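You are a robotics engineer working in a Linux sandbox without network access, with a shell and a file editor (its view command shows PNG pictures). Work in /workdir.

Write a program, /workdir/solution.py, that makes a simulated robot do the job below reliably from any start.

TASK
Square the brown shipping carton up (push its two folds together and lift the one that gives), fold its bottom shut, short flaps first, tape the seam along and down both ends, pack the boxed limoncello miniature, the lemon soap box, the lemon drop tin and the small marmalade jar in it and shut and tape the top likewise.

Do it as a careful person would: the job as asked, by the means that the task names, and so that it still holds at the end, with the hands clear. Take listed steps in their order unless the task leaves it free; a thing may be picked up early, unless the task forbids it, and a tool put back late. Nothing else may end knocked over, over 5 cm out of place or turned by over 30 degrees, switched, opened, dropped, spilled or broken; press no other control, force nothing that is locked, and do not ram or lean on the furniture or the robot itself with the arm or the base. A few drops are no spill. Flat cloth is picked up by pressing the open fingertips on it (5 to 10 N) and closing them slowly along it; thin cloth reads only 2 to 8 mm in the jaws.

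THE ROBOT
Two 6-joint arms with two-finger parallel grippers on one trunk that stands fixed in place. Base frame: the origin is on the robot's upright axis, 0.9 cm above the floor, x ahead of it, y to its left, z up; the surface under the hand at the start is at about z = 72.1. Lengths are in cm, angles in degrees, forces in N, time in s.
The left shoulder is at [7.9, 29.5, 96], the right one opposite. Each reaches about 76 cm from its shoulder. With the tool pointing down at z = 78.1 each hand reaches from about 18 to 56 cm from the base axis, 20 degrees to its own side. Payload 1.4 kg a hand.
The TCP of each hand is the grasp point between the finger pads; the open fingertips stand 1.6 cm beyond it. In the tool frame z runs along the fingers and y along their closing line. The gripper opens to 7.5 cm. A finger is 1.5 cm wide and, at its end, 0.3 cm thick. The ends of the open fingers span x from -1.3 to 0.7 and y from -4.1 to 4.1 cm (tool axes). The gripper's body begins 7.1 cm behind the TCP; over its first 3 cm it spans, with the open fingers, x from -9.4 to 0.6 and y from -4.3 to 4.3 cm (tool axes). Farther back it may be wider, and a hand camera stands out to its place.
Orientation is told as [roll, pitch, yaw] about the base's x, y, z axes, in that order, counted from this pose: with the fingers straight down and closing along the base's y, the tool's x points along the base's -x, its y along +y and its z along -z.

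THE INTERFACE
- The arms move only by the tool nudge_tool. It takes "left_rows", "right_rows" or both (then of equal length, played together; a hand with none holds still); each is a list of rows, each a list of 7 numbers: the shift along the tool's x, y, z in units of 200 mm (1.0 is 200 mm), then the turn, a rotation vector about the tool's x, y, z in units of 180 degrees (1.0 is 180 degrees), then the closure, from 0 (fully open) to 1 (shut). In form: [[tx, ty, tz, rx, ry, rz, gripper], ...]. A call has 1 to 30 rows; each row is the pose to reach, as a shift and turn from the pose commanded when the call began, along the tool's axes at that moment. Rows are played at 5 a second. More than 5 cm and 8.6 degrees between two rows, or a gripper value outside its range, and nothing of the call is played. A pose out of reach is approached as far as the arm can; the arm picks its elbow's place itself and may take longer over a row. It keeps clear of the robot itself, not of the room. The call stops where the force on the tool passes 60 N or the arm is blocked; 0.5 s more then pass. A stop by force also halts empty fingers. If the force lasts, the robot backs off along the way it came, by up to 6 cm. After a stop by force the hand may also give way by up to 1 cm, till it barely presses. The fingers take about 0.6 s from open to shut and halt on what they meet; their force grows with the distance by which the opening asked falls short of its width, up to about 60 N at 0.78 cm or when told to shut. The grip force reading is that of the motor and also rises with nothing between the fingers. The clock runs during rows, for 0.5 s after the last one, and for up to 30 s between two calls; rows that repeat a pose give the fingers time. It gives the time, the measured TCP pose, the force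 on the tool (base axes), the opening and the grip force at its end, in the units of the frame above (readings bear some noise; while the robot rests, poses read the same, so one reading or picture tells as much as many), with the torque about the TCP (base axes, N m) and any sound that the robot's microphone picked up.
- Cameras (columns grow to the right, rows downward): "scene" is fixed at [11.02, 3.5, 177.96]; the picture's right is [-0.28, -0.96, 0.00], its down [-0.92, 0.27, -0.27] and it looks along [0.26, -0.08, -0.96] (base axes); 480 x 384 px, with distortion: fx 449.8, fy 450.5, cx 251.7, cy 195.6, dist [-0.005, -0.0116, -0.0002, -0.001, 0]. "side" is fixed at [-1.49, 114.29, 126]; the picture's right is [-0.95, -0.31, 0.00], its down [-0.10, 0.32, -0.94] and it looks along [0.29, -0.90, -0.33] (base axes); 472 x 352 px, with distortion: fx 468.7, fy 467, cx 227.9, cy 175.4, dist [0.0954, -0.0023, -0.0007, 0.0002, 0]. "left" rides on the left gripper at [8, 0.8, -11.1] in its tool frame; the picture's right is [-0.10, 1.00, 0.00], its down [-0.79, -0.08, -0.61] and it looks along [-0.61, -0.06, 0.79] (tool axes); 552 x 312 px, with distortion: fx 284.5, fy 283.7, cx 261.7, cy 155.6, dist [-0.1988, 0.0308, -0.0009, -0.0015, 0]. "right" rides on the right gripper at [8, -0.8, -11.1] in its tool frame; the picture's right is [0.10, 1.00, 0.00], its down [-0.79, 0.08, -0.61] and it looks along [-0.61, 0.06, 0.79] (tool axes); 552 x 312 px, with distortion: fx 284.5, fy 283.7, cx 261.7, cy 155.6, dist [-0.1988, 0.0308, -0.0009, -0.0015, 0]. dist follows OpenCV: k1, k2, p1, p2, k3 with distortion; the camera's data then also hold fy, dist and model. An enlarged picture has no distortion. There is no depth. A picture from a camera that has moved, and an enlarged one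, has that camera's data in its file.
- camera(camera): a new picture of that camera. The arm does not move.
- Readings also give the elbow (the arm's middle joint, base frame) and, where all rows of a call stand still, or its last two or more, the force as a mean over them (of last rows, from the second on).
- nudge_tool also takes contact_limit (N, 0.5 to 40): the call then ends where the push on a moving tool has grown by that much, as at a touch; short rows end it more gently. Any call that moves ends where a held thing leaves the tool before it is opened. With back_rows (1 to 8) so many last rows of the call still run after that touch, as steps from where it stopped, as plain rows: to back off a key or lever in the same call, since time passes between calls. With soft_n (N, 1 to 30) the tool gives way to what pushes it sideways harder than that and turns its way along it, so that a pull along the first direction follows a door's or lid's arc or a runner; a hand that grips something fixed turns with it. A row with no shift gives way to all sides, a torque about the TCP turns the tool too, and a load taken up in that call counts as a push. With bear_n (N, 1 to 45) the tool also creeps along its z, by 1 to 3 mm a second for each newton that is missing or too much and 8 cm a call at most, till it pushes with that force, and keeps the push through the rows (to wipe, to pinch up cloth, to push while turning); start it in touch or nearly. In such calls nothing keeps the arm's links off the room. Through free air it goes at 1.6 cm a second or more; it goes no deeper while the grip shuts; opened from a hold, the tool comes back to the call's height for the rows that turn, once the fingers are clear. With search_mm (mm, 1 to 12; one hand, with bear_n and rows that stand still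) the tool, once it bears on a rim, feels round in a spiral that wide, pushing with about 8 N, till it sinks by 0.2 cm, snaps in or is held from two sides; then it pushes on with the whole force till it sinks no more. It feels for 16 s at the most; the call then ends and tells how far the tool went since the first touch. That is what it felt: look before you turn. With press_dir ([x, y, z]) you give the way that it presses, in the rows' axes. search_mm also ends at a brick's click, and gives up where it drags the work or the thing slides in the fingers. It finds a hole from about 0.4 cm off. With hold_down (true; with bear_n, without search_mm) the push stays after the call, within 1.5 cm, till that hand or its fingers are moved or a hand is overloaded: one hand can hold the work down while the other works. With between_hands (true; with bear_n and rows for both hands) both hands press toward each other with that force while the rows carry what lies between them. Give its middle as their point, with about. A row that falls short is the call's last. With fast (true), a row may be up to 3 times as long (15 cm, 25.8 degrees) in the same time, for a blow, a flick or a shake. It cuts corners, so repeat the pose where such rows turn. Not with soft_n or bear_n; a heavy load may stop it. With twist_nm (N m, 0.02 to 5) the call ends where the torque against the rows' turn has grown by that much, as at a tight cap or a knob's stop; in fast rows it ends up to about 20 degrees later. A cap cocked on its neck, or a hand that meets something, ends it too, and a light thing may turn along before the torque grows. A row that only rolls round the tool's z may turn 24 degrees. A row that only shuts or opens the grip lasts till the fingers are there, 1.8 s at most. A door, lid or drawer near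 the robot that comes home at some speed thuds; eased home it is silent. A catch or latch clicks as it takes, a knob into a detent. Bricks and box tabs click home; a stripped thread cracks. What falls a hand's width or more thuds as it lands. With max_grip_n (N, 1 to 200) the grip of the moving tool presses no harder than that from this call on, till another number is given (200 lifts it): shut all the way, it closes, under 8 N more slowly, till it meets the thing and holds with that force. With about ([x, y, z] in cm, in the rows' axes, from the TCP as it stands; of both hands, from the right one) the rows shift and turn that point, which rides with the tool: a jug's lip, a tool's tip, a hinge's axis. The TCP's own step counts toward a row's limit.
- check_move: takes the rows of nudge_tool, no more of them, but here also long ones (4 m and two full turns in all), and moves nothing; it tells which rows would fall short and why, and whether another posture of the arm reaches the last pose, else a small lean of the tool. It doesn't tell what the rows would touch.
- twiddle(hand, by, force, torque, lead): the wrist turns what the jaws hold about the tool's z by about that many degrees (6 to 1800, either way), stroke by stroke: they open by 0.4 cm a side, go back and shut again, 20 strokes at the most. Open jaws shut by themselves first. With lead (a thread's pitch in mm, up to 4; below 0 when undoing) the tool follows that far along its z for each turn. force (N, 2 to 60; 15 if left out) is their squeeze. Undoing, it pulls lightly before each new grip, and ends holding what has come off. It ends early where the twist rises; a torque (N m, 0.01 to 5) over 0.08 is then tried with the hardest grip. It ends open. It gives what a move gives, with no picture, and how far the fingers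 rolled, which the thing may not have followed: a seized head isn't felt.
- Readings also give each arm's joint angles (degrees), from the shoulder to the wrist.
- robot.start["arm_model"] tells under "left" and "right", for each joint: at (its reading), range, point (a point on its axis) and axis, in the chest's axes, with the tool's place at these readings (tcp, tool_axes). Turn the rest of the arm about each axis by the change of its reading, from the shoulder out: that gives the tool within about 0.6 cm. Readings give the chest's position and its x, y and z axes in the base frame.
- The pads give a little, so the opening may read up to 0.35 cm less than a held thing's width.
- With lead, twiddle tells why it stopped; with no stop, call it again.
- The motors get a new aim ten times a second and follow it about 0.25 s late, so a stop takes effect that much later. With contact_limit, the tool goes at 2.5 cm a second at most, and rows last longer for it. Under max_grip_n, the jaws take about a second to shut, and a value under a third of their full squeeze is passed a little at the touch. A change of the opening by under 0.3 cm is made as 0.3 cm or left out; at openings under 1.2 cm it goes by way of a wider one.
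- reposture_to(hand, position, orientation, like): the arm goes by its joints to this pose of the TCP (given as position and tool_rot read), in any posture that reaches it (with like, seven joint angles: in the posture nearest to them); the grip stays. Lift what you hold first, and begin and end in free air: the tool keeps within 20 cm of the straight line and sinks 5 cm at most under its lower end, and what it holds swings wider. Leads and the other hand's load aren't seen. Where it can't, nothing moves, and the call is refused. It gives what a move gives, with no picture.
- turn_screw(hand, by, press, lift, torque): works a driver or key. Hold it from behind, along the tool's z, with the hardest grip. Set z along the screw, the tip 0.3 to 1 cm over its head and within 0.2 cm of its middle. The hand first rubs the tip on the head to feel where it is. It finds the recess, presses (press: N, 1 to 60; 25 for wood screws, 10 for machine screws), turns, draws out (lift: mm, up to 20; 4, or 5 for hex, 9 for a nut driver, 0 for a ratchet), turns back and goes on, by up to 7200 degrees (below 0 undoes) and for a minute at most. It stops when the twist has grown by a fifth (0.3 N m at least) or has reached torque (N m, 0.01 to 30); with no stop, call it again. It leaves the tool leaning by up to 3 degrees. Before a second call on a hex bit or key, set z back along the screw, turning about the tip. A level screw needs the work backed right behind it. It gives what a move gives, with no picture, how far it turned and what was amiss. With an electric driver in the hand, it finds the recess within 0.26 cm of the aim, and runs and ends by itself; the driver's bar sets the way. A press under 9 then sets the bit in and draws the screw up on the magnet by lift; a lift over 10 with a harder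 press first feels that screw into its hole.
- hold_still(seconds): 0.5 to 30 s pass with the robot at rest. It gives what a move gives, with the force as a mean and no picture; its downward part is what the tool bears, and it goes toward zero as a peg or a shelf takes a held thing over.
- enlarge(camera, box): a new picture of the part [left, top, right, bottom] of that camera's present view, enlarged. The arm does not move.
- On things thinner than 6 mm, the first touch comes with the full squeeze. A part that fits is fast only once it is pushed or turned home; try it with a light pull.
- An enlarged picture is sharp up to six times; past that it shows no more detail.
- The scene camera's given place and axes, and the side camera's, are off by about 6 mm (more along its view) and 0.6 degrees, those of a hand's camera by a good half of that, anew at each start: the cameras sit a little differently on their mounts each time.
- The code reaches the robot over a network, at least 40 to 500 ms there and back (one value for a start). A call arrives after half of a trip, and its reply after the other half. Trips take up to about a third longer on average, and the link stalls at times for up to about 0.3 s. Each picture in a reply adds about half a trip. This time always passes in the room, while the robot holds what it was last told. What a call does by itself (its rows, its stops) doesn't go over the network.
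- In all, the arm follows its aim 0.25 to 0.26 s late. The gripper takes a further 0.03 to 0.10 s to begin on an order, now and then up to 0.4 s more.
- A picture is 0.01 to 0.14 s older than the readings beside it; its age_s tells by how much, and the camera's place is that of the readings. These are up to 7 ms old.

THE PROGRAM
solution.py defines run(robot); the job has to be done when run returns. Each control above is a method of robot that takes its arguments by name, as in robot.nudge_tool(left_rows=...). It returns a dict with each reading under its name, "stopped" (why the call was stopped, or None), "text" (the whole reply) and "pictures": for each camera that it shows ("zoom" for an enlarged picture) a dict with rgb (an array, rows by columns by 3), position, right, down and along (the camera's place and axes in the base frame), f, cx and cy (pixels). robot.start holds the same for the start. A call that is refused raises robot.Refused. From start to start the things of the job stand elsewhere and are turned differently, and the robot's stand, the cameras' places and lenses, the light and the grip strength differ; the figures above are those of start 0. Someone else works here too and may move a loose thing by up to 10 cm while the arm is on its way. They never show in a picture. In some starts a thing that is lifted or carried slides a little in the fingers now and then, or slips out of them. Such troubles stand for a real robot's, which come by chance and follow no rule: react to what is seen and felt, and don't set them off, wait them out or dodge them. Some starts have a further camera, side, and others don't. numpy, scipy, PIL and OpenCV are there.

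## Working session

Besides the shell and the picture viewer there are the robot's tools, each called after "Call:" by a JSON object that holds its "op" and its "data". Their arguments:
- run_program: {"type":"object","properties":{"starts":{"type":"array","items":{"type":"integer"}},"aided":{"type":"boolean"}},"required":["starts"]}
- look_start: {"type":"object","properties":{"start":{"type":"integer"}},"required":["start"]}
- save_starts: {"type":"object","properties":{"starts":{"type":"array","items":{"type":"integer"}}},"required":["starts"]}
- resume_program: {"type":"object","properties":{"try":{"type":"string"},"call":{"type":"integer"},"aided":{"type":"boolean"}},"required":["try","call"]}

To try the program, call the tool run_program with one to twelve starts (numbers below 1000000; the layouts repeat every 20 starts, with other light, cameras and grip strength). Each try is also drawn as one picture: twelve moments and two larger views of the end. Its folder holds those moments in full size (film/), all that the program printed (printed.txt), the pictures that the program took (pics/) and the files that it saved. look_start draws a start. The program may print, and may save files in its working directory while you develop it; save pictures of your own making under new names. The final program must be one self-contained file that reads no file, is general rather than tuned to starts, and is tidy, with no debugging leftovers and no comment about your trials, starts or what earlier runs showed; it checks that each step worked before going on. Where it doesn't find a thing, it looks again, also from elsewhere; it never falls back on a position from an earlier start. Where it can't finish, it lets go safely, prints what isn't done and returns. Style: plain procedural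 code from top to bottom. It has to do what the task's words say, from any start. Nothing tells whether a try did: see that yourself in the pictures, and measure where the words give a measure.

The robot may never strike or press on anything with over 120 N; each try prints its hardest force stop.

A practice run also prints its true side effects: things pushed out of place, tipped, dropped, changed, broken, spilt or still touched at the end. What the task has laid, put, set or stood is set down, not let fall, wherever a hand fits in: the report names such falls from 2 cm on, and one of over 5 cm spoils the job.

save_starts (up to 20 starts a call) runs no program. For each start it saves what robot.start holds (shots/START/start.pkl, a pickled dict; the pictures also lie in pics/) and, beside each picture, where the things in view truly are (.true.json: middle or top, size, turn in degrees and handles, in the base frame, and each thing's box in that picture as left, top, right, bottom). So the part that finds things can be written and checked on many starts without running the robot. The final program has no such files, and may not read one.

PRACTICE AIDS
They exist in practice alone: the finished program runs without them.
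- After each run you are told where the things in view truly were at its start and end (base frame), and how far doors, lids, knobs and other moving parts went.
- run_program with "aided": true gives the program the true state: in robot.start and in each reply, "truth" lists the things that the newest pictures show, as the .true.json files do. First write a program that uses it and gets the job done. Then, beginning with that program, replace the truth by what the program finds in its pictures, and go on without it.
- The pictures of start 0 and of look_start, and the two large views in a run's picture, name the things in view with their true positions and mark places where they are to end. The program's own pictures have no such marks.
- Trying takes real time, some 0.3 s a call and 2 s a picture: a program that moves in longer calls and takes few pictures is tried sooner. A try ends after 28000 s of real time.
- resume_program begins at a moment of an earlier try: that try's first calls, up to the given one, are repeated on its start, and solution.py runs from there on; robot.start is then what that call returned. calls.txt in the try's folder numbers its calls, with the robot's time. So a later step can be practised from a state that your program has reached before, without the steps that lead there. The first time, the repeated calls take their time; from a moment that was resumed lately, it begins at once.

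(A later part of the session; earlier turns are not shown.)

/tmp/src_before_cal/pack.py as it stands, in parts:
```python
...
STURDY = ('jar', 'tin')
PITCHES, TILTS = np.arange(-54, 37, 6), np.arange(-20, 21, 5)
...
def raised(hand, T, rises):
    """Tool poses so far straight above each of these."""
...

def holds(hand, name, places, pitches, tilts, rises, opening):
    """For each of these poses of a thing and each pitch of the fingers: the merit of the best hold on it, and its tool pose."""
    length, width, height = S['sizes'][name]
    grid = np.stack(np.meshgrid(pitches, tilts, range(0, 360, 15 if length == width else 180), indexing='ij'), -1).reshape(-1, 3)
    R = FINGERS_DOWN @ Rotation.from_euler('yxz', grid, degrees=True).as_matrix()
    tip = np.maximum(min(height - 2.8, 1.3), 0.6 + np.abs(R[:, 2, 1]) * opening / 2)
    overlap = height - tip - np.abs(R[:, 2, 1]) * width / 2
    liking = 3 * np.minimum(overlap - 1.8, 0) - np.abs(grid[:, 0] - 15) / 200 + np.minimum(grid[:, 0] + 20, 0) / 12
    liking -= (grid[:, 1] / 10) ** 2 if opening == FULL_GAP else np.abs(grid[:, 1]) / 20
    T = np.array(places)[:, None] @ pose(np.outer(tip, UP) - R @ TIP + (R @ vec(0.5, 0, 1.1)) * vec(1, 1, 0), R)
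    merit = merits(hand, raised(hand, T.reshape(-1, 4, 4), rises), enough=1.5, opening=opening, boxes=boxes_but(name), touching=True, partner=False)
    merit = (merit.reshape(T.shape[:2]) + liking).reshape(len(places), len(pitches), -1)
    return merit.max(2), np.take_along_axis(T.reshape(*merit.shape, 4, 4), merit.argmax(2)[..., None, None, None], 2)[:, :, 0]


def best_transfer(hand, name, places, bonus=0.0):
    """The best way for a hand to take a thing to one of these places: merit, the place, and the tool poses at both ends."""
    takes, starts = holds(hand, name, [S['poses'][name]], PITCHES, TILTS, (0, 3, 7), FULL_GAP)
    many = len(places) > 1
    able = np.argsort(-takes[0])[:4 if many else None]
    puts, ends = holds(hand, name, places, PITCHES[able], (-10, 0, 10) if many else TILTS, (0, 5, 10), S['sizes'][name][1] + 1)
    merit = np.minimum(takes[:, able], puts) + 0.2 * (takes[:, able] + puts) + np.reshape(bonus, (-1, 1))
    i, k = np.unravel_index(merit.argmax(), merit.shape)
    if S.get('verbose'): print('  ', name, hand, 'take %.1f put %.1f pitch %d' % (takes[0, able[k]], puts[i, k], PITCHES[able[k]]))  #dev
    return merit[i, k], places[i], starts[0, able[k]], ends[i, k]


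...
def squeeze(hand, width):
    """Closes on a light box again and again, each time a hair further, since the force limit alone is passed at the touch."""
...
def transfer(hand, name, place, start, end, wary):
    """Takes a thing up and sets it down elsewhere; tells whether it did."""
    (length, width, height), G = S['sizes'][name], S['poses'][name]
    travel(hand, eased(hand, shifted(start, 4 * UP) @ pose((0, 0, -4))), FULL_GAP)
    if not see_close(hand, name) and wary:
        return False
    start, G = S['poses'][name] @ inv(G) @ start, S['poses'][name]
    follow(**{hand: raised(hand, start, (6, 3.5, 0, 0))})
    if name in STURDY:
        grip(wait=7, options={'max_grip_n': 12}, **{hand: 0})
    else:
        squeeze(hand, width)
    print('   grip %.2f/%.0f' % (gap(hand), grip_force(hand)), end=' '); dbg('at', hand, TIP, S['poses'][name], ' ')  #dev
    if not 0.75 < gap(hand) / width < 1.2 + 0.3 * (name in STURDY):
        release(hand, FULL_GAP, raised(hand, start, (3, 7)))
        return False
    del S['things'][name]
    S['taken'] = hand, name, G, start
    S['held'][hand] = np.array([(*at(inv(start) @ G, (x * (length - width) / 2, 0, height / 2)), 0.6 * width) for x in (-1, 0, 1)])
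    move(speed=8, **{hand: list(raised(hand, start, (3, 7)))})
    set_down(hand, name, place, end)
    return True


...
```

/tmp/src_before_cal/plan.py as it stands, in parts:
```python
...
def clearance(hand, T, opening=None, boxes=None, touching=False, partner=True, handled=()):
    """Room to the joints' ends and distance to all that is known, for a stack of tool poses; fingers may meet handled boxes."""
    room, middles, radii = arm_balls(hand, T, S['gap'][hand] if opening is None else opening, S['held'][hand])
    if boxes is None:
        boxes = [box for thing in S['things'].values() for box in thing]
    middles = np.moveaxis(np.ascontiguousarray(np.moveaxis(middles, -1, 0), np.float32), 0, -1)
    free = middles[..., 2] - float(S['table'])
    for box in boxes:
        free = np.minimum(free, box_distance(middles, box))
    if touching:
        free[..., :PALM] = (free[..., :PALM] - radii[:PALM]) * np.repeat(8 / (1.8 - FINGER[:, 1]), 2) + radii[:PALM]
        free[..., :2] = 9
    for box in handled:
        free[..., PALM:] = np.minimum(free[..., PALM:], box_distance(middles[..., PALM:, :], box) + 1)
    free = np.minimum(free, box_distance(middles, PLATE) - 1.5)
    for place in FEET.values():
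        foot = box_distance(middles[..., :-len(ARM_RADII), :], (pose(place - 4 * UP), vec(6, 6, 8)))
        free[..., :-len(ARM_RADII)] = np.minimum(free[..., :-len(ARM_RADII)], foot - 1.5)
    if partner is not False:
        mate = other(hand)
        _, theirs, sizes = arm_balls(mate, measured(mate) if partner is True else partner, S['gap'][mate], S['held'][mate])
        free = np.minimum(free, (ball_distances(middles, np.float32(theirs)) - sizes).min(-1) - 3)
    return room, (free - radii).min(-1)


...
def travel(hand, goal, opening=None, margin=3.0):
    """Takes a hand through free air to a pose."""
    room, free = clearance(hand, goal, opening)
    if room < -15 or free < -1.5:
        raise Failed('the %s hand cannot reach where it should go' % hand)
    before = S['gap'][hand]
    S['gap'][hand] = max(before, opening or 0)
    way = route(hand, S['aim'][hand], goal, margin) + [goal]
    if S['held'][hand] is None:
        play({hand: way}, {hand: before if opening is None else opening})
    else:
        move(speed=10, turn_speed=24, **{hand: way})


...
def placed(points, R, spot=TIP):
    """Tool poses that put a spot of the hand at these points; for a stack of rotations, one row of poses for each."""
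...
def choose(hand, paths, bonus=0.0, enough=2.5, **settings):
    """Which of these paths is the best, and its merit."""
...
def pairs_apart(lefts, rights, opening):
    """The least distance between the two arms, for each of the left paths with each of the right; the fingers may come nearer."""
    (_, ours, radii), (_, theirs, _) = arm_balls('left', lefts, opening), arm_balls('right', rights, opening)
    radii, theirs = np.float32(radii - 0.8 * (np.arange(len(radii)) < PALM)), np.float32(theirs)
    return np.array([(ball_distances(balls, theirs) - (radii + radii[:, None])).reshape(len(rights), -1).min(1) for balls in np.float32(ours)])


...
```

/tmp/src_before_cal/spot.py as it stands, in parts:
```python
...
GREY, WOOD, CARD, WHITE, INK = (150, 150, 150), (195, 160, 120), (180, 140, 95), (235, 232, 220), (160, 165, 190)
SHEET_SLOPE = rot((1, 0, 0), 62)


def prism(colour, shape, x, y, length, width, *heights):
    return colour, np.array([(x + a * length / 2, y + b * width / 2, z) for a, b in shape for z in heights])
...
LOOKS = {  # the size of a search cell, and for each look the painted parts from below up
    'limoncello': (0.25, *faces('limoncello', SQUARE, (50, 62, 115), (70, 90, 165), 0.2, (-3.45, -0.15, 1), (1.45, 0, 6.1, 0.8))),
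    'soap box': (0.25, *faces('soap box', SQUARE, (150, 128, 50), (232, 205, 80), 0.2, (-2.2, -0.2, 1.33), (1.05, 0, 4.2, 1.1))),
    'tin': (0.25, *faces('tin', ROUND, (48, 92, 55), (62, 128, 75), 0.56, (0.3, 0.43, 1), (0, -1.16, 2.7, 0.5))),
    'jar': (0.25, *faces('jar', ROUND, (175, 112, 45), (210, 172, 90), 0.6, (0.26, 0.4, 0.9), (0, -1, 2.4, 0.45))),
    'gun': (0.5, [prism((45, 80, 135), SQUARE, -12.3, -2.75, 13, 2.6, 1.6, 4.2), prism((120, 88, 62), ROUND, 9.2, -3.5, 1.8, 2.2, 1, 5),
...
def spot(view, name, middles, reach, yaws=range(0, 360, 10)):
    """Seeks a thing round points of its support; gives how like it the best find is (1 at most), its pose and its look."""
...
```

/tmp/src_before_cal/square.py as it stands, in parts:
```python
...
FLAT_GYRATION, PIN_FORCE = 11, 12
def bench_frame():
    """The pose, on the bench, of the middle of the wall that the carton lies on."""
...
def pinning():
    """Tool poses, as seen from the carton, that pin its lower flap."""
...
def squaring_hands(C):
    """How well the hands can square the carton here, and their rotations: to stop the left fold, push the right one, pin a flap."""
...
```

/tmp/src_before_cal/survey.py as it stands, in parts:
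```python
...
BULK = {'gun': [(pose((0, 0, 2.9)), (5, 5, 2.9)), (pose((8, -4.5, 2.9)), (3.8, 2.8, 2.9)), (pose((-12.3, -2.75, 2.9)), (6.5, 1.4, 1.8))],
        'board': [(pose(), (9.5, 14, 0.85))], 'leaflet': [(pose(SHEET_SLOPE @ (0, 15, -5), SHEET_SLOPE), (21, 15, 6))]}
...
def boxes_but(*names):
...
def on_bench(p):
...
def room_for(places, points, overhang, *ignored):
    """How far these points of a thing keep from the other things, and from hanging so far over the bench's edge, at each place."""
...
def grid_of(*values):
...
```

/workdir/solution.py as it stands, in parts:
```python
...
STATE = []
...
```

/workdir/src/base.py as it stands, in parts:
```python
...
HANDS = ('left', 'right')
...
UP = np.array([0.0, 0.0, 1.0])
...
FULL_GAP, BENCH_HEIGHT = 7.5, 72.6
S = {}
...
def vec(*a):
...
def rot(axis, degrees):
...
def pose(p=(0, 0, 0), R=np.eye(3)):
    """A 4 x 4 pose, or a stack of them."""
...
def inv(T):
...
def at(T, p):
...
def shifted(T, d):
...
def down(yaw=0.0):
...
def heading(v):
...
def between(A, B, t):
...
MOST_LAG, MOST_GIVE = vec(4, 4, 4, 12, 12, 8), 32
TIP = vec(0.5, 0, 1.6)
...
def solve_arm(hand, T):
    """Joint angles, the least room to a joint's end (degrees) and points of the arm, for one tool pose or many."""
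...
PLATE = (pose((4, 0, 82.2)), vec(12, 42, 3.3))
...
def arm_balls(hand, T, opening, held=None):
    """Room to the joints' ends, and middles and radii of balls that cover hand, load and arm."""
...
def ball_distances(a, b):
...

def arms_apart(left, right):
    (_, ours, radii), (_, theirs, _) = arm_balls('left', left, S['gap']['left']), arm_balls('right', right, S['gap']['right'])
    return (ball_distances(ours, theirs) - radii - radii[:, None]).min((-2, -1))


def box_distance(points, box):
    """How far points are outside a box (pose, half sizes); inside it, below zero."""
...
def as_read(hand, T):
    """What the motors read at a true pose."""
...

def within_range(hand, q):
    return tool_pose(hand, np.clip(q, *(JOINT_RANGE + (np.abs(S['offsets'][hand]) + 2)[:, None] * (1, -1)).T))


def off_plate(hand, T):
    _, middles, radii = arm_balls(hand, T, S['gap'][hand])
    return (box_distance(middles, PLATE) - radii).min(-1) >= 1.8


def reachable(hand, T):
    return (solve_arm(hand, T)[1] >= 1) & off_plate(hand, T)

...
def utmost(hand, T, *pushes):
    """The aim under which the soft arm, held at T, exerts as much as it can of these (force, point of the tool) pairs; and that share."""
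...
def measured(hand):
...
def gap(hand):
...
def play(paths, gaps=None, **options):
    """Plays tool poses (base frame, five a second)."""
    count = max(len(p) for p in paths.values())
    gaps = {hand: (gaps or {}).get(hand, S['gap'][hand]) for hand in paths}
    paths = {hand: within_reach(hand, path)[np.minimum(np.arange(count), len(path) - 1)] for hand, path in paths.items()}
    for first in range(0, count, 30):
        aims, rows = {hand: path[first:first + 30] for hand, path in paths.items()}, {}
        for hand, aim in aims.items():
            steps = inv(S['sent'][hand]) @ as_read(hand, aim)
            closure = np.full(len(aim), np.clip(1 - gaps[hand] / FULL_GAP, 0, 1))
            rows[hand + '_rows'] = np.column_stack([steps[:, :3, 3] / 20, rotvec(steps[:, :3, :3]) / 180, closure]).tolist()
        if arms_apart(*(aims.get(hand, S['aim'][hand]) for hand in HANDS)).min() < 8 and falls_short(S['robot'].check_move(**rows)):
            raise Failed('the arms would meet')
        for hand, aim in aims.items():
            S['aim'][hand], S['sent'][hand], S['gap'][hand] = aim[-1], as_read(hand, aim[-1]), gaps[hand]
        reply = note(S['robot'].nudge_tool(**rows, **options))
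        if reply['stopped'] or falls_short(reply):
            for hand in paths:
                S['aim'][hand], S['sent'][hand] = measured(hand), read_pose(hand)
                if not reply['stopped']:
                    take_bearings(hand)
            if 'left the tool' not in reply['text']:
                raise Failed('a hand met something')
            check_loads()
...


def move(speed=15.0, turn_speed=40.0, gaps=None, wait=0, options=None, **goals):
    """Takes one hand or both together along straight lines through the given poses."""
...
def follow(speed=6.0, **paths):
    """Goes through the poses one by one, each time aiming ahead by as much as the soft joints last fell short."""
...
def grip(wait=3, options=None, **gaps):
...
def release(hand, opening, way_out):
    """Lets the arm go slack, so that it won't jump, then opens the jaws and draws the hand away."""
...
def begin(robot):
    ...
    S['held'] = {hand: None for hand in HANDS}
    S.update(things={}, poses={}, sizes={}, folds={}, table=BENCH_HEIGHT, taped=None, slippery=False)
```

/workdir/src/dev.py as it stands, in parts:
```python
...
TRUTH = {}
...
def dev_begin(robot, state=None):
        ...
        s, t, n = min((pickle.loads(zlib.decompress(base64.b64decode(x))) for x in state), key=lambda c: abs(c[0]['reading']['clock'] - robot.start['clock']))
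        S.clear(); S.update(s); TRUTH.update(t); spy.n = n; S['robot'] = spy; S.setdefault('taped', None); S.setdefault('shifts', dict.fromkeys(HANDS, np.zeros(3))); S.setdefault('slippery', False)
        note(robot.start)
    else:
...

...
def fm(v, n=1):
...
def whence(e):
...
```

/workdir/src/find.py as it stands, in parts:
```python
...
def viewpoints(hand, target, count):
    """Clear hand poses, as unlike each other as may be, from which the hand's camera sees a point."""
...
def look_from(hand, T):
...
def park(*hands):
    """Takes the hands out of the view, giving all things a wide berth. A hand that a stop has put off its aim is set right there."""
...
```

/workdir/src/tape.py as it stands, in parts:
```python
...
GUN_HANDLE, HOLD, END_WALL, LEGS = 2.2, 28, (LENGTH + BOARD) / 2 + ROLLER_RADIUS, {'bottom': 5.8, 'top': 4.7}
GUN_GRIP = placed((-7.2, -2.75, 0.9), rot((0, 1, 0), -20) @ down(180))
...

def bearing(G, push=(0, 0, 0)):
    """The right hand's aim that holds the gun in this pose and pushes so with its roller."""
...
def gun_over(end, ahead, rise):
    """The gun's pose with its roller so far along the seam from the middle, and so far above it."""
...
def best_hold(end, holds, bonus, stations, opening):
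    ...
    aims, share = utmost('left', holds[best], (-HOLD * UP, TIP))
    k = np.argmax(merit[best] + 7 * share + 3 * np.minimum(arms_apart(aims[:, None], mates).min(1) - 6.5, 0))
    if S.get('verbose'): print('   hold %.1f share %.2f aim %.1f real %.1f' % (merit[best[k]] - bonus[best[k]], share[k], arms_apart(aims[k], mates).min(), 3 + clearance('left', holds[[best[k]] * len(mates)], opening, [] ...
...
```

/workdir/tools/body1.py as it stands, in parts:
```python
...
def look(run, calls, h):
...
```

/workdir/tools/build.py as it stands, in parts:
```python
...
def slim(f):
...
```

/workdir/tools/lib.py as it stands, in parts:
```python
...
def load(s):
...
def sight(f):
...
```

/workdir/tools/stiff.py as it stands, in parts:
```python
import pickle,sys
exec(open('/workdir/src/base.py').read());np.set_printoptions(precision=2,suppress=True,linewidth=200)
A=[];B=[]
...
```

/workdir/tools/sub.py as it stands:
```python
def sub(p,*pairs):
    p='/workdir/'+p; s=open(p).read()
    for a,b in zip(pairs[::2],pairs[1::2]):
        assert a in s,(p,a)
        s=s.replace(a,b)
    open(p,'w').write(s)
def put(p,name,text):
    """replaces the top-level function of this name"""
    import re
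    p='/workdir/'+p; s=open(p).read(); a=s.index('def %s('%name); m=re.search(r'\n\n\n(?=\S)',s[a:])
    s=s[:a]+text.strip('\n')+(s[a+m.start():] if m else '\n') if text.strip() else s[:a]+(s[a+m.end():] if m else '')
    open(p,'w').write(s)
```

```bash
cd /workdir && cat > tools/body2.py <<'EOF'
exec(open('/workdir/tools/lib.py').read())
import re
load(2); R={}
for h,o,path,text in pickle.load(open('/workdir/runs/111_start122/body.pkl','rb')):
    m=re.search(r'short: row ([\d, ]+)',text)
    rows=[int(x) for x in m.group(1).split(',')] if m else []
    if 28 not in rows: k=None
    else:
        k=28
        while k-1 in rows and k>3: k-=1
    _,mid,r=arm_balls(h,path,o); d=box_distance(mid,PLATE)-r
    i=25 if k is None else k-3
    R.setdefault((int(d[i].argmin()),o),[]).append(('%.1f'%d[i].min())+('*' if k is None else ''))
for k in sorted(R): print(k,' '.join(sorted(R[k],key=lambda s:float(s.strip('*')))))
EOF
python3 tools/body2.py
```

```text
(0, 0.1) 0.0 2.1*
(0, 7.5) -0.0 0.1 0.2 0.5 0.5
(1, 0.1) -0.3 -0.1 -0.0 0.1 0.3 0.3 0.5 0.9 1.2*
(1, 7.5) 0.0 0.1 0.1 0.1 0.2 0.7
(2, 0.1) -0.1 0.0
(2, 7.5) 0.1 0.3
(3, 0.1) 0.4 0.8
(3, 7.5) 0.2
(5, 0.1) 0.6
(5, 7.5) 0.1
(6, 0.1) 0.0 0.2
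(8, 7.5) -0.1
(9, 7.5) 0.0 0.5
(11, 0.1) 0.1
(13, 7.5) 0.4*
(15, 7.5) 0.3 5.1
(16, 0.1) 0.6* 1.6*
(16, 7.5) 1.4*
(17, 0.1) 0.7 1.2*
(17, 7.5) 0.1 0.2
(22, 7.5) 0.8
(24, 0.1) 0.8
(24, 7.5) 0.6 0.7 0.8 1.7* 2.1* 2.1*
(25, 0.1) 0.9
(27, 7.5) 0.3 0.5 0.6*
(30, 0.1) 0.6 4.5
(30, 7.5) 0.4 0.7 0.7 0.7 0.7 0.7 2.6* 2.9* 5.1 5.3 5.5
(31, 0.1) 4.7
(31, 7.5) 0.5 0.5 0.5 0.6 0.7 0.8 0.8 2.7* 3.0* 4.8 4.9
(32, 0.1) -0.7 -0.2 -0.1 0.3 0.8* 1.4*
(32, 7.5) 2.1*
(34, 0.1) -0.3* -0.1* 0.0 0.0 0.2 0.2* 0.9* 1.5* 2.0* 5.0
(34, 7.5) 2.3
(35, 0.1) -0.7
(37, 0.1) -0.3
(38, 0.1) -0.5* -0.1 -0.1 0.6 4.6 4.7 5.0
(40, 0.1) -0.3 -0.3 -0.2 0.0 -0.0
(42, 0.1) 1.1*
(45, 0.1) 1.8*
(45, 7.5) 3.8*
(47, 0.1) -1.0 -0.9 -0.9 -0.9 -0.9 -0.9 -0.9 -0.8* -0.8 -0.8 -0.8 -0.7 -0.7 -0.7 -0.7 -0.7 -0.7 -0.7 -0.6 -0.6 -0.6 -0.6 -0.5* -0.5 -0.5 -0.5 -0.5* -0.5 -0.5 -0.2* -0.2 -0.1 -0.1 0.2 0.4 0.5* 0.8* 0.9* 1.0* 1.2* 1.3* 1.4* 1.4* 1.6* 1.7* 1.8* 1.9* 2.3* 2.8* 2.8* 3.9
(47, 7.5) -1.3 -1.2 -0.9 -0.9 -0.9 -0.8 -0.8 -0.8 -0.8 -0.7 -0.7* -0.7 -0.6 -0.6 -0.6 -0.6* -0.6* -0.5* -0.5 -0.4 -0.3 -0.3 -0.3 -0.2* -0.2 0.0* 0.1 0.2* 0.4* 1.1* 1.3* 1.4* 1.6* 2.0* 2.2* 2.5* 2.7* 2.8* 3.1* 3.2*
(55, 0.1) -0.1
(55, 7.5) 0.5 0.5
(56, 0.1) 0.5
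(57, 0.1) 0.3 0.3 0.4 0.4 0.5 0.5 0.5 0.5 0.5 0.5 0.5 0.6 0.6 0.6 0.6 0.7 0.8* 3.0*
(57, 7.5) 0.1 0.3 0.4 0.4 0.5 0.5 0.5 0.5 0.6 0.6 0.6 0.6 0.6 0.6 0.7 0.7 0.8 0.9 1.0* 1.1 1.1 1.3* 1.4* 2.6*
(60, 0.1) -0.7 -0.2 -0.2 -0.0 0.4 1.9* 4.7 5.2 5.2
(60, 7.5) -0.5 -0.3 -0.3* -0.3 -0.1 -0.0 0.1 0.1 0.1 0.1 0.2 2.5* 3.0* 4.7 4.8
```

```bash
cd /workdir && cat > /tmp/e.py <<'EOF'
exec(open('tools/sub.py').read())
put('src/base.py','off_plate','''def off_plate(hand, T):
    """Whether the arm keeps off the plate that it stands on, both truly and as its motors read."""
    shift = S['shifts'][hand]
    _, middles, radii = arm_balls(hand, np.array([T, pose(shift) @ as_read(hand, T)]), S['gap'][hand])
    middles[1] -= shift
    return (box_distance(middles, PLATE) - radii).min((0, -1)) >= S['leeway']
''')
sub('src/base.py',"""            if 'left the tool' not in reply['text']:
""","""            if "robot's body" in reply['text'] and S['leeway'] < 2.5:
                S['leeway'] += 0.5
            elif 'left the tool' not in reply['text']:
""","taped=None, slippery=False)","taped=None, slippery=False, leeway=1.6)")
sub('src/plan.py',"box_distance(middles, PLATE) - 1.5)\n    for place","box_distance(middles, PLATE) - S['leeway'] - max(float(S['shifts'][hand][0]), 0))\n    for place")
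sub('src/dev.py',"S.setdefault('slippery', False)","S.setdefault('slippery', False); S.setdefault('leeway', 1.6); S.setdefault('looks', {})")
sub('tools/lib.py',"S.update(s); TRUTH","S.update(s); TRUTH")
EOF
python3 /tmp/e.py; cat > /tmp/a.py <<'EOF'
exec(open('/workdir/tools/lib.py').read())
sight('/workdir/runs/110_start122/sight_0141.pkl'); S['gap']={h:0.1 for h in HANDS}
C=bench_frame()
pins=C@pinning()
share=utmost('left',pins[:,0],(-PIN_FORCE*UP,TIP))[1]
print(np.histogram(share,np.arange(0,1.15,0.1))[0])
t=time.time(); print(squaring_hands(C)[0], time.time()-t)
print(off_plate('left',pins[0,0]), reachable('left',pins[:,0]).shape)
EOF
python3 /tmp/a.py; cat tools/dry.py | head -60
```

```text
[ 258   40   30   45   30   36   37   41   25   31 2087]
[np.float64(1.3272695583161318), np.float64(1.661581390517451), np.float64(1.1694011235237123)] 0.4724709987640381
True (2660,)
import os,sys,traceback
os.environ['PARTS']='base plan see spot find survey square handle tape close pack main dev'
exec(open('/workdir/tools/lib.py').read()); exec(open('/workdir/tools/sim.py').read())
def see_carton(*a,**k):
    park(*HANDS)
    d=S.pop('did','')
    if d.startswith('carry') and V: say('   ',d)
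_tp=taping_place
def taping_place(e):
    p=_tp(e); say(fm(p,0),'%.1f/%.0f'%CAND[-1][2:4],end=' '); return p
_tr=transfer
def transfer(hand,name,place,start,end,wary):
    G=S['poses'][name]; R=G[:3,:3].T@start[:3,:3]
    b=[x for k,t in S['things'].items() if k!=name for x in t]
    m=[merits(hand,raised(hand,T[None],r),enough=1.5,opening=o,boxes=b,touching=True,partner=False)[0] for T,r,o in ((start,(0,3,7),7.5),(end,(0,5,10),GOODS[name][1]+1))]
    if os.environ.get('P'): say('%s.%s(%.1f %.1f p%.0f t%.0f)'%(name[:3],hand[0],*m,math.degrees(math.atan2(R[2,0],-R[2,2])),math.degrees(math.asin(R[2,1]))),end=' ')
    return _tr(hand,name,place,start,end,wary)
def see_close(*a): return True
def see_thing(n): park(*HANDS)
_gap=gap
def gap(hand):
    f=sys._getframe(1)
    return GOODS[f.f_locals['name']][1] if f.f_code.co_name=='transfer' else GUN_HANDLE if f.f_code.co_name in ('take_gun','swing_gun') else 0.25 if f.f_code.co_name=='carry_carton' else _gap(hand)
say=print; V=int(os.environ.get('V',0))
if not V: print=nothing
for s in map(int,sys.argv[1:]):
    world(s); S['gun home']=S['poses']['gun']; S['verbose']=V; t=time.time()
    C=bench_frame(); note_carton(*opened(bench_pose(squaring_place(vec(*C[:2,3],heading(C[:3,0])))[0]),90)); err=''
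    for st in STEPS[2:]:
        try: st[1](*st[2:])
        except Exception as e:
            err='FAILED '+repr(e)+' < '.join('%s:%d'%(f.name,f.lineno) for f in traceback.extract_tb(e.__traceback__)[:0:-1]); break
    say(s,'%.0fs'%(time.time()-t),S['robot'].n,' '.join('%s.%s(%.1f,%.0f)'%(w,h[0],f,r) for w,h,f,r in LOG if (f<0.4+9*(w=='bend' and 'B' in os.environ) or r<7) and w!='squaring_hands'),err,flush=True)
```

```bash
cd /workdir && cat > /tmp/e.py <<'EOF'
exec(open('tools/sub.py').read())
put('src/base.py','off_plate','''def off_plate(hand, T):
    """Whether the arm keeps off the plate that it stands on, both truly and as its motors read."""
    _, middles, radii = arm_balls(hand, T, S['gap'][hand])
    return (box_distance(np.array([middles, balls_as_read(hand, T)[0]]), PLATE) - radii).min((0, -1)) >= S['leeway']
''')
sub('src/base.py','''def arms_apart(left, right):
    (_, ours, radii), (_, theirs, _) = arm_balls('left', left, S['gap']['left']), arm_balls('right', right, S['gap']['right'])
    return (ball_distances(ours, theirs) - radii - radii[:, None]).min((-2, -1))


''','','''def within_range(hand, q):''','''def balls_as_read(hand, T):
    """The arm's balls where the robot takes them to be when it keeps clear of itself."""
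    _, middles, radii = arm_balls(hand, pose(S['shifts'][hand]) @ as_read(hand, T), S['gap'][hand])
    return middles - S['shifts'][hand], radii


def arms_apart(left, right):
    (ours, radii), (theirs, _) = balls_as_read('left', left), balls_as_read('right', right)
    return (ball_distances(ours, theirs) - radii - radii[:, None]).min((-2, -1))


def within_range(hand, q):''')
sub('src/plan.py','''    if S['held'][hand] is None:
        play({hand: way}, {hand: before if opening is None else opening})
''','''    if S['held'][hand] is None:
        S['gap'][hand] = before if opening is None else opening
        play({hand: way})
''')
sub('src/pack.py','''def holds(hand''','''def fitting_opening(name):
    """The widest opening with which the fingers fit in between a box and its neighbours."""
    width = S['sizes'][name][1]
    room = room_for(S['poses'][name], grid_of((-2, 0, 2), (-width / 2, width / 2), 2), 99, name, 'board')
    return FULL_GAP if name in STURDY else min(width + max(room - 0.3, 1.1), FULL_GAP)


def holds(hand''',"if opening == FULL_GAP else","if opening > width + 1 else",
"PITCHES, TILTS, (0, 3, 7), FULL_GAP)","PITCHES, TILTS, (0, 3, 7), fitting_opening(name))",
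"""    follow(**{hand: raised(hand, start, (6, 3.5, 0, 0))})
    if name in STURDY:
        grip(wait=7, options={'max_grip_n': 12}, **{hand: 0})
    else:
        squeeze(hand, width)
""","""    grip(1, **{hand: fitting_opening(name)})
    follow(**{hand: raised(hand, start, (6, 3.5, 0))})
    astride = measured(hand)[2, 3] < start[2, 3] + 1
    if astride and name in STURDY:
        grip(wait=7, options={'max_grip_n': 12}, **{hand: 0})
    elif astride:
        squeeze(hand, width)
""","if not 0.75 < gap(hand) / width < 1.2 + 0.3 * (name in STURDY):","if not (astride and 0.75 < gap(hand) / width < 1.2 + 0.3 * (name in STURDY)):")
EOF
python3 /tmp/e.py; cat > /tmp/a.py <<'EOF'
exec(open('/workdir/tools/lib.py').read())
d='/workdir/runs/110_start135'
sight(max(f for f in glob.glob(d+'/sight_*') if int(f[-8:-4])<400)); S['gap']={'left':0.1,'right':0}
print({k:fm(v) for k,v in S['shifts'].items()})
for n,r,a in pickle.load(open(d+'/log.pkl','rb')):
    if 400<=n<=412:
        (_,o,ra),(_,t,_)=arm_balls('left',a['left'],0.1),arm_balls('right',a['right'],0)
        D=ball_distances(o,t)-ra-ra[:,None]
        print(n,'true %.1f read %.1f'%(D.min(),arms_apart(a['left'],a['right'])),np.unravel_index(D.argmin(),D.shape)); L=a['left']
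top=1.2
for p in (10.6, top), (END_WALL, top), (END_WALL + 0.7, 0), (END_WALL + 0.4, -2.5),(12.5,-5):
    A=bearing(gun_over('bottom',*p)); (o,ra),(t,_)=balls_as_read('left',L),balls_as_read('right',A);D=ball_distances(o,t)-ra-ra[:,None]
    print(p,'%.1f %.1f'%(arms_apart(L,A),arms_apart(L,gun_over('bottom',*p)@GUN_GRIP)),np.unravel_index(D.argmin(),D.shape))
# descent errors
import re
for run in sorted(glob.glob('/workdir/runs/110_start*')):
    L={n:(r,a) for n,r,a in pickle.load(open(run+'/log.pkl','rb'))}
    out=[]
    for f in sorted(glob.glob(run+'/close_*')):
        n=int(f[-8:-4]); v,name,*_=pickle.load(open(f,'rb'))
        if name=='gun' or n+4 not in L or n+3 not in L or n+2 not in L: continue
        h=v['owner']; p=[np.array(L[n+k][0][h+'_position']) for k in (2,3,4)]
        out.append('%s %.1f %s'%(name[0],p[1][2]-p[0][2]+3.5,fm(p[2]-p[1])))
    print(run[-3:],' '.join(out[:7]))
EOF
python3 /tmp/a.py
```

```text
{'left': '(1.7 0.2 -0.1)', 'right': '(-0.5 -0.3 0.2)'}
400 true 17.9 read 16.3 (np.int64(57), np.int64(0))
401 true 17.0 read 15.2 (np.int64(57), np.int64(0))
402 true 16.1 read 14.4 (np.int64(56), np.int64(0))
403 true 15.1 read 13.5 (np.int64(55), np.int64(0))
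404 true 14.0 read 12.6 (np.int64(55), np.int64(0))
405 true 13.1 read 11.6 (np.int64(54), np.int64(0))
406 true 11.9 read 10.3 (np.int64(54), np.int64(0))
407 true 10.5 read 9.1 (np.int64(52), np.int64(20))
408 true 9.3 read 7.9 (np.int64(52), np.int64(14))
409 true 8.2 read 6.8 (np.int64(52), np.int64(6))
411 true 7.1 read 5.9 (np.int64(52), np.int64(4))
(10.6, 1.2) 7.9 7.7 (np.int64(52), np.int64(4))
(12.375, 1.2) 5.8 5.9 (np.int64(52), np.int64(0))
(13.075, 0) 5.7 5.4 (np.int64(52), np.int64(0))
(12.775, -2.5) 5.3 5.3 (np.int64(51), np.int64(14))
(12.5, -5) 5.1 5.5 (np.int64(51), np.int64(20))
120 l -0.2 (-0.5 0.1 -0.4) l 0.2 (-0.1 -0.2 -0.3) s -0.3 (0.1 0.2 0.0) j 0.1 (-0.1 0.0 -0.1) j -0.2 (-0.0 -0.1 -0.0) t -0.1 (0.1 -0.1 0.0) t 0.2 (-0.0 -0.0 -0.1)
121 l 0.1 (0.1 0.1 -0.1) s -0.1 (-0.0 0.0 -0.1) s 0.2 (-0.0 0.0 0.0) j 0.1 (-0.0 0.1 -0.2) j -0.2 (0.3 0.1 -0.1) t -0.1 (0.1 0.1 0.0)
122 
124 l -0.1 (-0.0 -0.0 0.0) l 0.1 (-0.1 -0.1 -0.2) s -0.0 (0.0 0.0 0.0) s 0.2 (0.0 -0.0 -0.0) j 0.1 (-0.1 0.0 -0.0) t 0.1 (-0.1 -0.0 -0.2) t -0.1 (-0.1 0.0 0.0)
125 l -0.2 (0.1 -0.1 0.0) l -0.3 (0.1 -0.1 0.1) s 0.3 (-0.4 0.0 -0.5) s 0.2 (0.0 0.0 0.0) j -0.1 (0.1 -0.1 -0.0) j -0.2 (-0.0 -0.1 -0.3) t 0.3 (-0.2 0.1 -0.4)
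126 l -0.1 (-0.1 -0.0 -0.2) l -0.2 (0.1 0.2 -0.1) s -0.0 (-0.1 0.0 -0.2) s 0.1 (-0.0 -0.0 -0.1) j 0.5 (-0.3 -0.3 -0.6) j -0.0 (0.1 0.2 -0.4) t -0.4 (-0.1 0.0 -0.1)
128 l -0.2 (-0.1 0.1 -0.1) l -0.1 (0.0 0.0 0.0) s 0.1 (-0.1 0.1 -0.1) s 0.3 (0.0 -0.1 -0.0) j -0.1 (-0.0 0.1 0.0) j -0.1 (0.1 -0.2 -0.1) t 0.2 (-0.0 -0.0 -0.0)
130 l 0.1 (-0.1 -0.0 -0.2) l -0.3 (-0.0 -0.1 -0.2) s 0.0 (-0.1 0.1 -0.1) s -0.0 (0.1 -0.1 -0.0) j -0.4 (-0.1 0.0 -0.0) t 0.1 (0.1 0.4 0.1)
131 l 0.7 (-0.2 0.0 -0.6) l -0.4 (0.1 0.1 -0.0) s -0.6 (0.2 -0.2 0.0) s 0.3 (0.0 0.0 0.0) s 0.0 (0.0 0.0 0.0) j 0.1 (-0.1 -0.0 -0.2) j -0.4 (-0.1 -0.0 -0.2)
135 l -0.4 (0.0 0.0 -0.0) l -0.0 (-0.1 -0.1 -0.2) s -0.6 (0.1 0.1 0.1) s 0.3 (-0.0 0.1 0.0) j -0.0 (0.0 -0.0 -0.1) j -0.5 (0.2 0.2 0.0) t 0.4 (-0.2 0.2 -0.7)
137 l 1.4 (-0.0 0.0 -0.0) l 1.4 (-0.0 0.0 -0.0) l 1.5 (-0.0 0.1 -0.1) l 1.5 (-0.0 0.0 -0.0) l 1.5 (-0.0 0.0 -0.1) l 1.5 (-0.0 0.0 -0.0) l 1.4 (-0.0 0.0 -0.1)
138 l -0.5 (-0.1 0.1 0.0) s -0.0 (-0.0 0.0 -0.0) s 0.3 (0.0 0.0 -0.0) j 0.2 (-0.1 -0.2 -0.4) t 0.2 (0.1 -0.1 -0.2)
```

```bash
cd /workdir && cat > /tmp/e.py <<'EOF'
exec(open('tools/sub.py').read())
sub('src/base.py','def balls_as_read(hand, T):','def balls_as_read(hand, T, opening=None):',
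"as_read(hand, T), S['gap'][hand])\n    return middles - S","as_read(hand, T), opening or S['gap'][hand])\n    return middles - S")
put('src/base.py','follow','''def follow(speed=6.0, hindrance=99.0, **paths):
    """Goes through the poses one by one, aiming ahead by what the soft joints last fell short; gives up if a hand stays so far above."""
    lag = {hand: np.zeros(6) for hand in paths}
    for step in zip(*paths.values()):
        move(speed, **{hand: within_range(hand, solve_arm(hand, T)[0] + lag[hand]) for hand, T in zip(paths, step)})
        for hand, T in zip(paths, step):
            lag[hand] = np.clip(solve_arm(hand, S['aim'][hand])[0] - solve_arm(hand, measured(hand))[0], -MOST_LAG, MOST_LAG)
            if measured(hand)[2, 3] > T[2, 3] + hindrance:
                return False
    return True
''')
sub('src/plan.py',"(_, ours, radii), (_, theirs, _) = arm_balls('left', lefts, opening), arm_balls('right', rights, opening)","(ours, radii), (theirs, _) = balls_as_read('left', lefts, opening), balls_as_read('right', rights, opening)")
sub('src/pack.py',"""    follow(**{hand: raised(hand, start, (6, 3.5, 0))})
    astride = measured(hand)[2, 3] < start[2, 3] + 1
""","""    astride = follow(hindrance=1.3, **{hand: raised(hand, start, (6, 3.5, 0, 0))})
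""")
sub('src/tape.py',".min(1) - 6.5, 0))",".min(1) - 7, 0))")
EOF
python3 /tmp/e.py; grep -n "follow(" src/*.py | cut -c1-170; cat src/see.py | sed -n 1,75p
```

```text
src/base.py:394:def follow(speed=6.0, hindrance=99.0, **paths):
src/handle.py:157:        follow(8, **{hand: path[first + 2:10] + path[9:last + 2]})
src/handle.py:312:    follow(left=way[1:])
src/pack.py:81:    follow(**{hand: way})
src/pack.py:106:    astride = follow(hindrance=1.3, **{hand: raised(hand, start, (6, 3.5, 0, 0))})
src/pack.py:151:    follow(4, **{hand: path[1:]})
src/tape.py:33:        follow(right=[shifted(T, rise + UP) for T in path[1:-1] + path[-2:-1]] + [shifted(path[-2], rise)])
# ---------------------------------------------------------------- pictures

def project(view, points, camera=None):
    """Pixels and depths of points."""
    p = at(inv(view['pose'] if camera is None else camera), points)
    depth = np.maximum(p[..., 2], 0.5)
    x, y = np.clip(p[..., 0] / depth, -2.5, 2.5), np.clip(p[..., 1] / depth, -2.5, 2.5)
    k1, k2, p1, p2, k3 = view['dist']
    r = x * x + y * y
    gain = 1 + np.polyval([k3, k2, k1, 0], np.minimum(r, 2.5))
    bent = np.stack([x * gain + 2 * p1 * x * y + p2 * (r + 2 * x * x), y * gain + p1 * (r + 2 * y * y) + 2 * p2 * x * y], -1)
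    return bent * view['focal'] + view['centre'], p[..., 2]


def sample(image, pixels, outside=0):
    pixels = np.asarray(pixels, np.float32)
    grid = pixels.reshape(-1, 1, 2) if pixels.ndim < 3 else pixels
    found = cv2.remap(np.asarray(image, np.float32), grid, None, cv2.INTER_LINEAR, borderValue=(outside,) * 3)
    return found.reshape(pixels.shape[:-1] + image.shape[2:])


CUBE = np.array([(x, y, z) for x in (-1, 1) for y in (-1, 1) for z in (-1, 1)], float)
STAR = np.vstack([np.eye(3), -np.eye(3), CUBE / math.sqrt(3)])
ROBOT_PARTS = (range(0, PALM, 2), range(1, PALM, 2), range(PALM, PALM + 12), range(PALM + 12, PALM + 15), [PALM + 15],
               range(-13, -9), range(-10, -3), range(-4, 0), [-1, PALM + 10])


def paint(mask, view, points):
    """Marks the outline of these points in a mask."""
    pixels, depth = project(view, points)
    if (depth > 2.5).sum() > 2:
        cv2.fillConvexPoly(mask, cv2.convexHull(pixels[depth > 2.5].round().astype(np.int32)), 1)
    return mask


def camera_pose(view):
    carrier = corrected(view['owner'], view['read']) if view['owner'] in HANDS else np.eye(4)
    return carrier @ view['given'] @ S['mounts'][view['owner']]


def view_of(picture, owner):
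    """A picture with its camera, its warmth and brightness, and a mask of where the robot shows in it."""
    rgb = np.asarray(picture['rgb'], np.float32)
    view = {'pose': pose(picture['position'], axes(picture['along'], picture['right'])), 'rgb': rgb,
            'focal': vec(picture['f'], picture.get('fy') or picture['f']), 'centre': vec(picture['cx'], picture['cy']),
            'dist': vec(*picture['dist']) if picture.get('dist') is not None else np.zeros(5)}
    view['owner'] = owner
    if owner in HANDS:
        view['read'] = read_pose(owner)
    view['given'] = inv(view.get('read', np.eye(4))) @ view['pose']
    view['pose'] = camera_pose(view)
    soft = np.log(cv2.GaussianBlur(rgb, (0, 0), 0.6) + 8)
    view['warmth'], view['light'] = soft[..., 0] - soft[..., 2], soft[..., :2].mean(-1)
    view['hidden'] = np.zeros(rgb.shape[:2], np.uint8)
    if owner == 'scene':
        paint(view['hidden'], view, at(PLATE[0], CUBE * (PLATE[1] + 0.5)))
    for hand in HANDS:
        _, middles, radii = arm_balls(hand, measured(hand), gap(hand))
        for part in ROBOT_PARTS[:3] if hand == owner else ROBOT_PARTS:
            grown = radii[part] + (0.45 if hand == owner else 1.0)
            paint(view['hidden'], view, (middles[part, None] + STAR * grown[:, None, None]).reshape(-1, 3))
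    return view


def look(camera='scene', middle=None, radius=26.0):
    """A new view; of the scene camera, enlarged round a point if one is given."""
    if middle is None:
        return view_of(S['robot'].camera(camera=camera)['pictures'][camera], camera)
    whole = S['whole'] = S.get('whole') or look()
    pixel, depth = project(whole, middle)
    size = vec(*whole['rgb'].shape[1::-1])
    half = size * min(0.5, whole['focal'][0] * radius / depth / size.min())
    pixel = np.clip(pixel, half, size - half)
    box = [int(v) for v in np.r_[pixel - half, pixel + half]]
    return view_of(S['robot'].enlarge(camera='scene', box=box)['pictures']['zoom'], 'scene')
```

```bash
cd /workdir && cat > /tmp/e.py <<'EOF'
exec(open('tools/sub.py').read())
sub('src/spot.py',"SHEET_SLOPE = rot((1, 0, 0), 62)\n","""SHEET_SLOPE = rot((1, 0, 0), 62)
GUN_STANCES = [placed(height * UP, rot((0, -1, 0), pitch) @ rot((1, 0, 0), spin), 2.9 * UP)
               for spin, pitch, height in ((0, 0, 2.9), (90, 6.5, 5.9), (180, 0, 2.8), (270, 11.7, 5.45))]
""")
sub('src/tape.py','def bearing(G','''def roll_gun_over(stance):
    """Takes a gun that has landed on another face by its handle, and rolls it a quarter turn toward the face that it should lie on."""
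    F, handle = S['poses']['gun'], vec(-8.5, -2.75, 2.9)
    G, body, paths, bonus = F @ GUN_STANCES[stance], np.vstack([points for _, points in LOOKS['gun'][1]]), [], []
    S['things']['gun'] = [(G @ T, vec(*half)) for T, half in BULK['gun']]
    goals = (1, 3) if stance == 2 else [0]
    goals = globals().get('GOALS') or goals  #dev
    for goal, share, swing in itertools.product(goals, (0.9, 0.8, 0.65, 0.5)[:2 if stance % 2 == 0 else 4], range(-30, 31, 15)):
        end = pose(R=rot(UP, swing)) @ F @ GUN_STANCES[goal]
        way = [placed(at(G, handle), between(G, end, share * t)[:3, :3], handle) for t in (0, 0, 0, 0.25, 0.5, 0.75, 1, 1, 1)]
        way = [shifted(T, (S['table'] + rise - at(T, body)[:, 2].min()) * UP) for T, rise in zip(way, (0, 0, 2, 2, 2, 2, 2, 0, 0))]
        for lean, yaw in itertools.product(range(10, 51, 10), (0, 180)):
            path = way @ inv(G) @ placed(at(G, handle), F[:3, :3] @ rot((0, -1, 0), lean) @ down(yaw), (0, 0, 0.2))
            path[::8] = path[::8] @ pose((0, 0, -6))
            paths.append(path)
            bonus.append(2 * share - abs(swing) / 60 - lean / 100)
    path = paths[choose('right', np.array(paths), np.array(bonus), 1.5, opening=5, boxes=boxes_but('gun'), touching=True)[0]]
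    travel('right', path[0], 6.5)
    follow(right=path[:2])
    grip(right=0, wait=5)
    print('   roll over', stance, gap('right'))  #dev
    if gap('right') > 1.5:
        follow(right=path[2:8])
    release('right', 5, [measured('right') @ pose((0, 0, -6))])


def bearing(G''')
EOF
python3 /tmp/e.py; cat > exp/gunroll.py <<'EOF'
#use base plan see spot find survey square handle tape close pack main dev
SEE_LEGS = False
def true_gun(stance):
    for T in viewpoints('right', S['poses']['gun'][:3, 3], 3)[1:2]: v = look_from('right', T)
    park('right')
    t = TRUTH['blue tape gun']; print({k: t[k] for k in ('centre', 'yaw', 'tilt', 'handles', 'call')})
    c, h = vec(*t['centre']), vec(*t['handles'][0])
    d = GUN_STANCES[stance][:3, :3] @ vec(9.3, 1.82, 0)
    R = rot(UP, heading(c - h) - heading(d))
    F = pose(on_bench(c - R @ at(GUN_STANCES[stance], (-3.8, -0.93, 2.9))), R)
    pickle.dump((stance, F, [slim(x) for x in (look('scene', F[:3, 3], 38), v)], S['table']), open('gun_%04d.pkl' % S['robot'].n, 'wb'))
    return F
def run(robot):
    global GOALS
    begin(robot); dev_begin(robot, STATE); S['verbose'] = 3
    stance = 0
    for goal in (1, 2, 3, 0, 3, 2, 1, 0):
        GOALS = [goal]
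        try: roll_gun_over(stance)
        except Failed as e: print('FAIL', e, whence(e))
        S['things']['gun'] = [(S['poses']['gun'], vec(18, 12, 11))]
        park('right')
        F = true_gun(goal)
        tilt = TRUTH['blue tape gun']['tilt']
        if abs(tilt - (0, 90, 180, 90)[goal]) < 20: stance = goal
        else: F = true_gun(stance)
        print('goal', goal, 'now', stance)
        S['poses']['gun'] = F
EOF
grep CHECKPOINT runs/110_start128/log.txt | head -2; python3 tools/build.py exp/gunroll.py 110_start128/ck_1
```

```text
CHECKPOINT 1 call 119 clock 316.7
CHECKPOINT 2 call 167 clock 492.8
110_start128/ck_1 call 119
```

Call:
{"op": "resume_program", "data": {"try": "110_start128", "call": 119, "aided": true}}

```text
start 128: the program crashed; ended at 466 s after 84 calls; force stops 0; side effects: none; picture: runs/112_start128/film.png
truly, at the start (base frame, cm): boxed limoncello miniature middle [41.7, 19.5, 75.3], turned 72.0 degrees; brown shipping carton inside top [29.7, -14.3, 80.4], turned -13.0 degrees; lemon soap box middle [49.7, 16.3, 74.9], turned 72.0 degrees; lemon drop tin middle [30.0, 19.0, 74.7], turned 69.0 degrees; small marmalade jar middle [33.4, 27.6, 75.6], turned 69.0 degrees; terracotta tile middle [40.9, 64.7, 73.0], turned 85.0 degrees; brown shipping carton left bottom flap middle [25.4, -17.4, 73.4], turned to 0.0 degrees (shut 90.0, open 0.0); brown shipping carton left wall middle [27.3, -9.1, 73.4], turned to 2.0 degrees (shut 90.0, open 0.0); brown shipping carton front bottom flap middle [28.7, -18.6, 72.7], turned to 0.0 degrees (shut 90.0, open 0.0); brown shipping carton left top flap middle [29.3, -0.9, 73.4], turned to 0.0 degrees (shut 90.0, open 0.0); brown shipping carton back bottom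 flap middle [43.3, -22.0, 73.7], turned to 0.0 degrees (shut 90.0, open 0.0); brown shipping carton back wall middle [45.4, -13.3, 73.7], turned to 178.0 degrees (shut 90.0, open 0.0); brown shipping carton front top flap middle [32.8, -1.3, 72.7], turned to 0.0 degrees (shut 90.0, open 0.0); brown shipping carton back top flap middle [47.4, -4.7, 73.7], turned to 0.0 degrees (shut 90.0, open 0.0); folded blue t-shirt middle [60.2, 62.2, 77.7], turned -95.0 degrees; folded blue t-shirt middle [60.2, 61.7, 75.6], turned -93.0 degrees
truly, at the end (base frame, cm): boxed limoncello miniature middle [41.7, 19.5, 75.3], turned 72.0 degrees; brown shipping carton inside top [40.6, -10.1, 80.4], turned -113.0 degrees; lemon soap box middle [49.7, 16.3, 74.9], turned 72.0 degrees; lemon drop tin middle [30.0, 19.0, 74.7], turned 69.0 degrees; small marmalade jar middle [33.4, 27.6, 75.6], turned 69.0 degrees; blue tape gun middle [18.5, -50.2, 75.2], turned 50.0 degrees
truly, parts that move: brown shipping carton left bottom flap turns from 90 (shut) to 0 (open) degrees: 0 at the start, 0 to 0.1 on the way, 0.1 at the end; brown shipping carton left wall turns from 90 (shut) to 0 (open) degrees: 2 at the start, 2 to 2 on the way, 2 at the end; brown shipping carton front bottom flap turns from 90 (shut) to 0 (open) degrees: 0 at the start, 0 to 0.3 on the way, 0.3 at the end; brown shipping carton left top flap turns from 90 (shut) to 0 (open) degrees: 0 at the start, -0.5 to 0.5 on the way, -0.5 at the end; brown shipping carton back bottom flap turns from 90 (shut) to 0 (open) degrees: 0 at the start, 0 to 0.5 on the way, 0.4 at the end; brown shipping carton back wall turns from 90 (shut) to 0 (open) degrees: 178 at the start, 178 to 178 on the way, 178 at the end; brown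 shipping carton front top flap turns from 90 (shut) to 0 (open) degrees: 0 at the start, -0.1 to 1 on the way, 1 at the end; brown shipping carton back top flap turns from 90 (shut) to 0 (open) degrees: 0 at the start, -0.2 to 0.5 on the way, -0.2 at the end
f base, trunk or arm so far: 68 N
   [176] hardest press of base, trunk or arm so far: 68 N
   bearings right (2.3 5.6)
   [177] hardest press of base, trunk or arm so far: 68 N
   [178] heard: thud | hardest press of base, trunk or arm so far: 68 N
   [179] hardest press of base, trunk or arm so far: 68 N
   [181] hardest press of base, trunk or arm so far: 68 N
{'centre': [15.9, -47.9, 75.3], 'yaw': 72.0, 'tilt': 174, 'handles': [[11.4, -56.2, 74.5]], 'call': 181}
   [183] hardest press of base, trunk or arm so far: 68 N
   [184] hardest press of base, trunk or arm so far: 68 N
   [186] hardest press of base, trunk or arm so far: 68 N
{'centre': [15.9, -47.9, 75.3], 'yaw': 72.0, 'tilt': 174, 'handles': [[11.4, -56.2, 74.5]], 'call': 185}
goal 3 now 0
   choose r free 2.9@1 room 37 z (0.22 0.26 -0.94) q (-91 30 117 49 78 36)
   [188] hardest press of base, trunk or arm so far: 68 N
   [189] hardest press of base, trunk or arm so far: 68 N
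   [190] hardest press of base, trunk or arm so far: 68 N
   [191] hardest press of base, trunk or arm so far: 68 N
   roll over 0 2.18
   [192] hardest press of base, trunk or arm so far: 68 N
   [193] hardest press of base, trunk or arm so far: 68 N
   [194] hardest press of base, trunk or arm so far: 68 N
   [195] hardest press of base, trunk or arm so far: 68 N
   [196] hardest press of base, trunk or arm so far: 68 N
   [197] hardest press of base, trunk or arm so far: 68 N
   [198] hardest press of base, trunk or arm so far: 68 N
   [199] hardest press of base, trunk or arm so far: 68 N
   [200] hardest press of base, trunk or arm so far: 68 N
   [201] hardest press of base, trunk or arm so far: 68 N
   [202] hardest press of base, trunk or arm so far: 68 N
{'centre': [18.5, -50.2, 75.2], 'yaw': 50.0, 'tilt': 174, 'handles': [[11.2, -56.2, 74.3]], 'call': 202}
Traceback (most recent call last):
  File "solution.py", line 2727, in run
    F = true_gun(goal)
  File "solution.py", line 2715, in true_gun
    pickle.dump((stance, F, [slim(x) for x in (look('scene', F[:3, 3], 38), v)], S['table']), open('gun_%04d.pkl' % S['robot'].n, 'wb'))
                                                                            ^
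UnboundLocalError: cannot access local variable 'v' where it is not associated with a value
```

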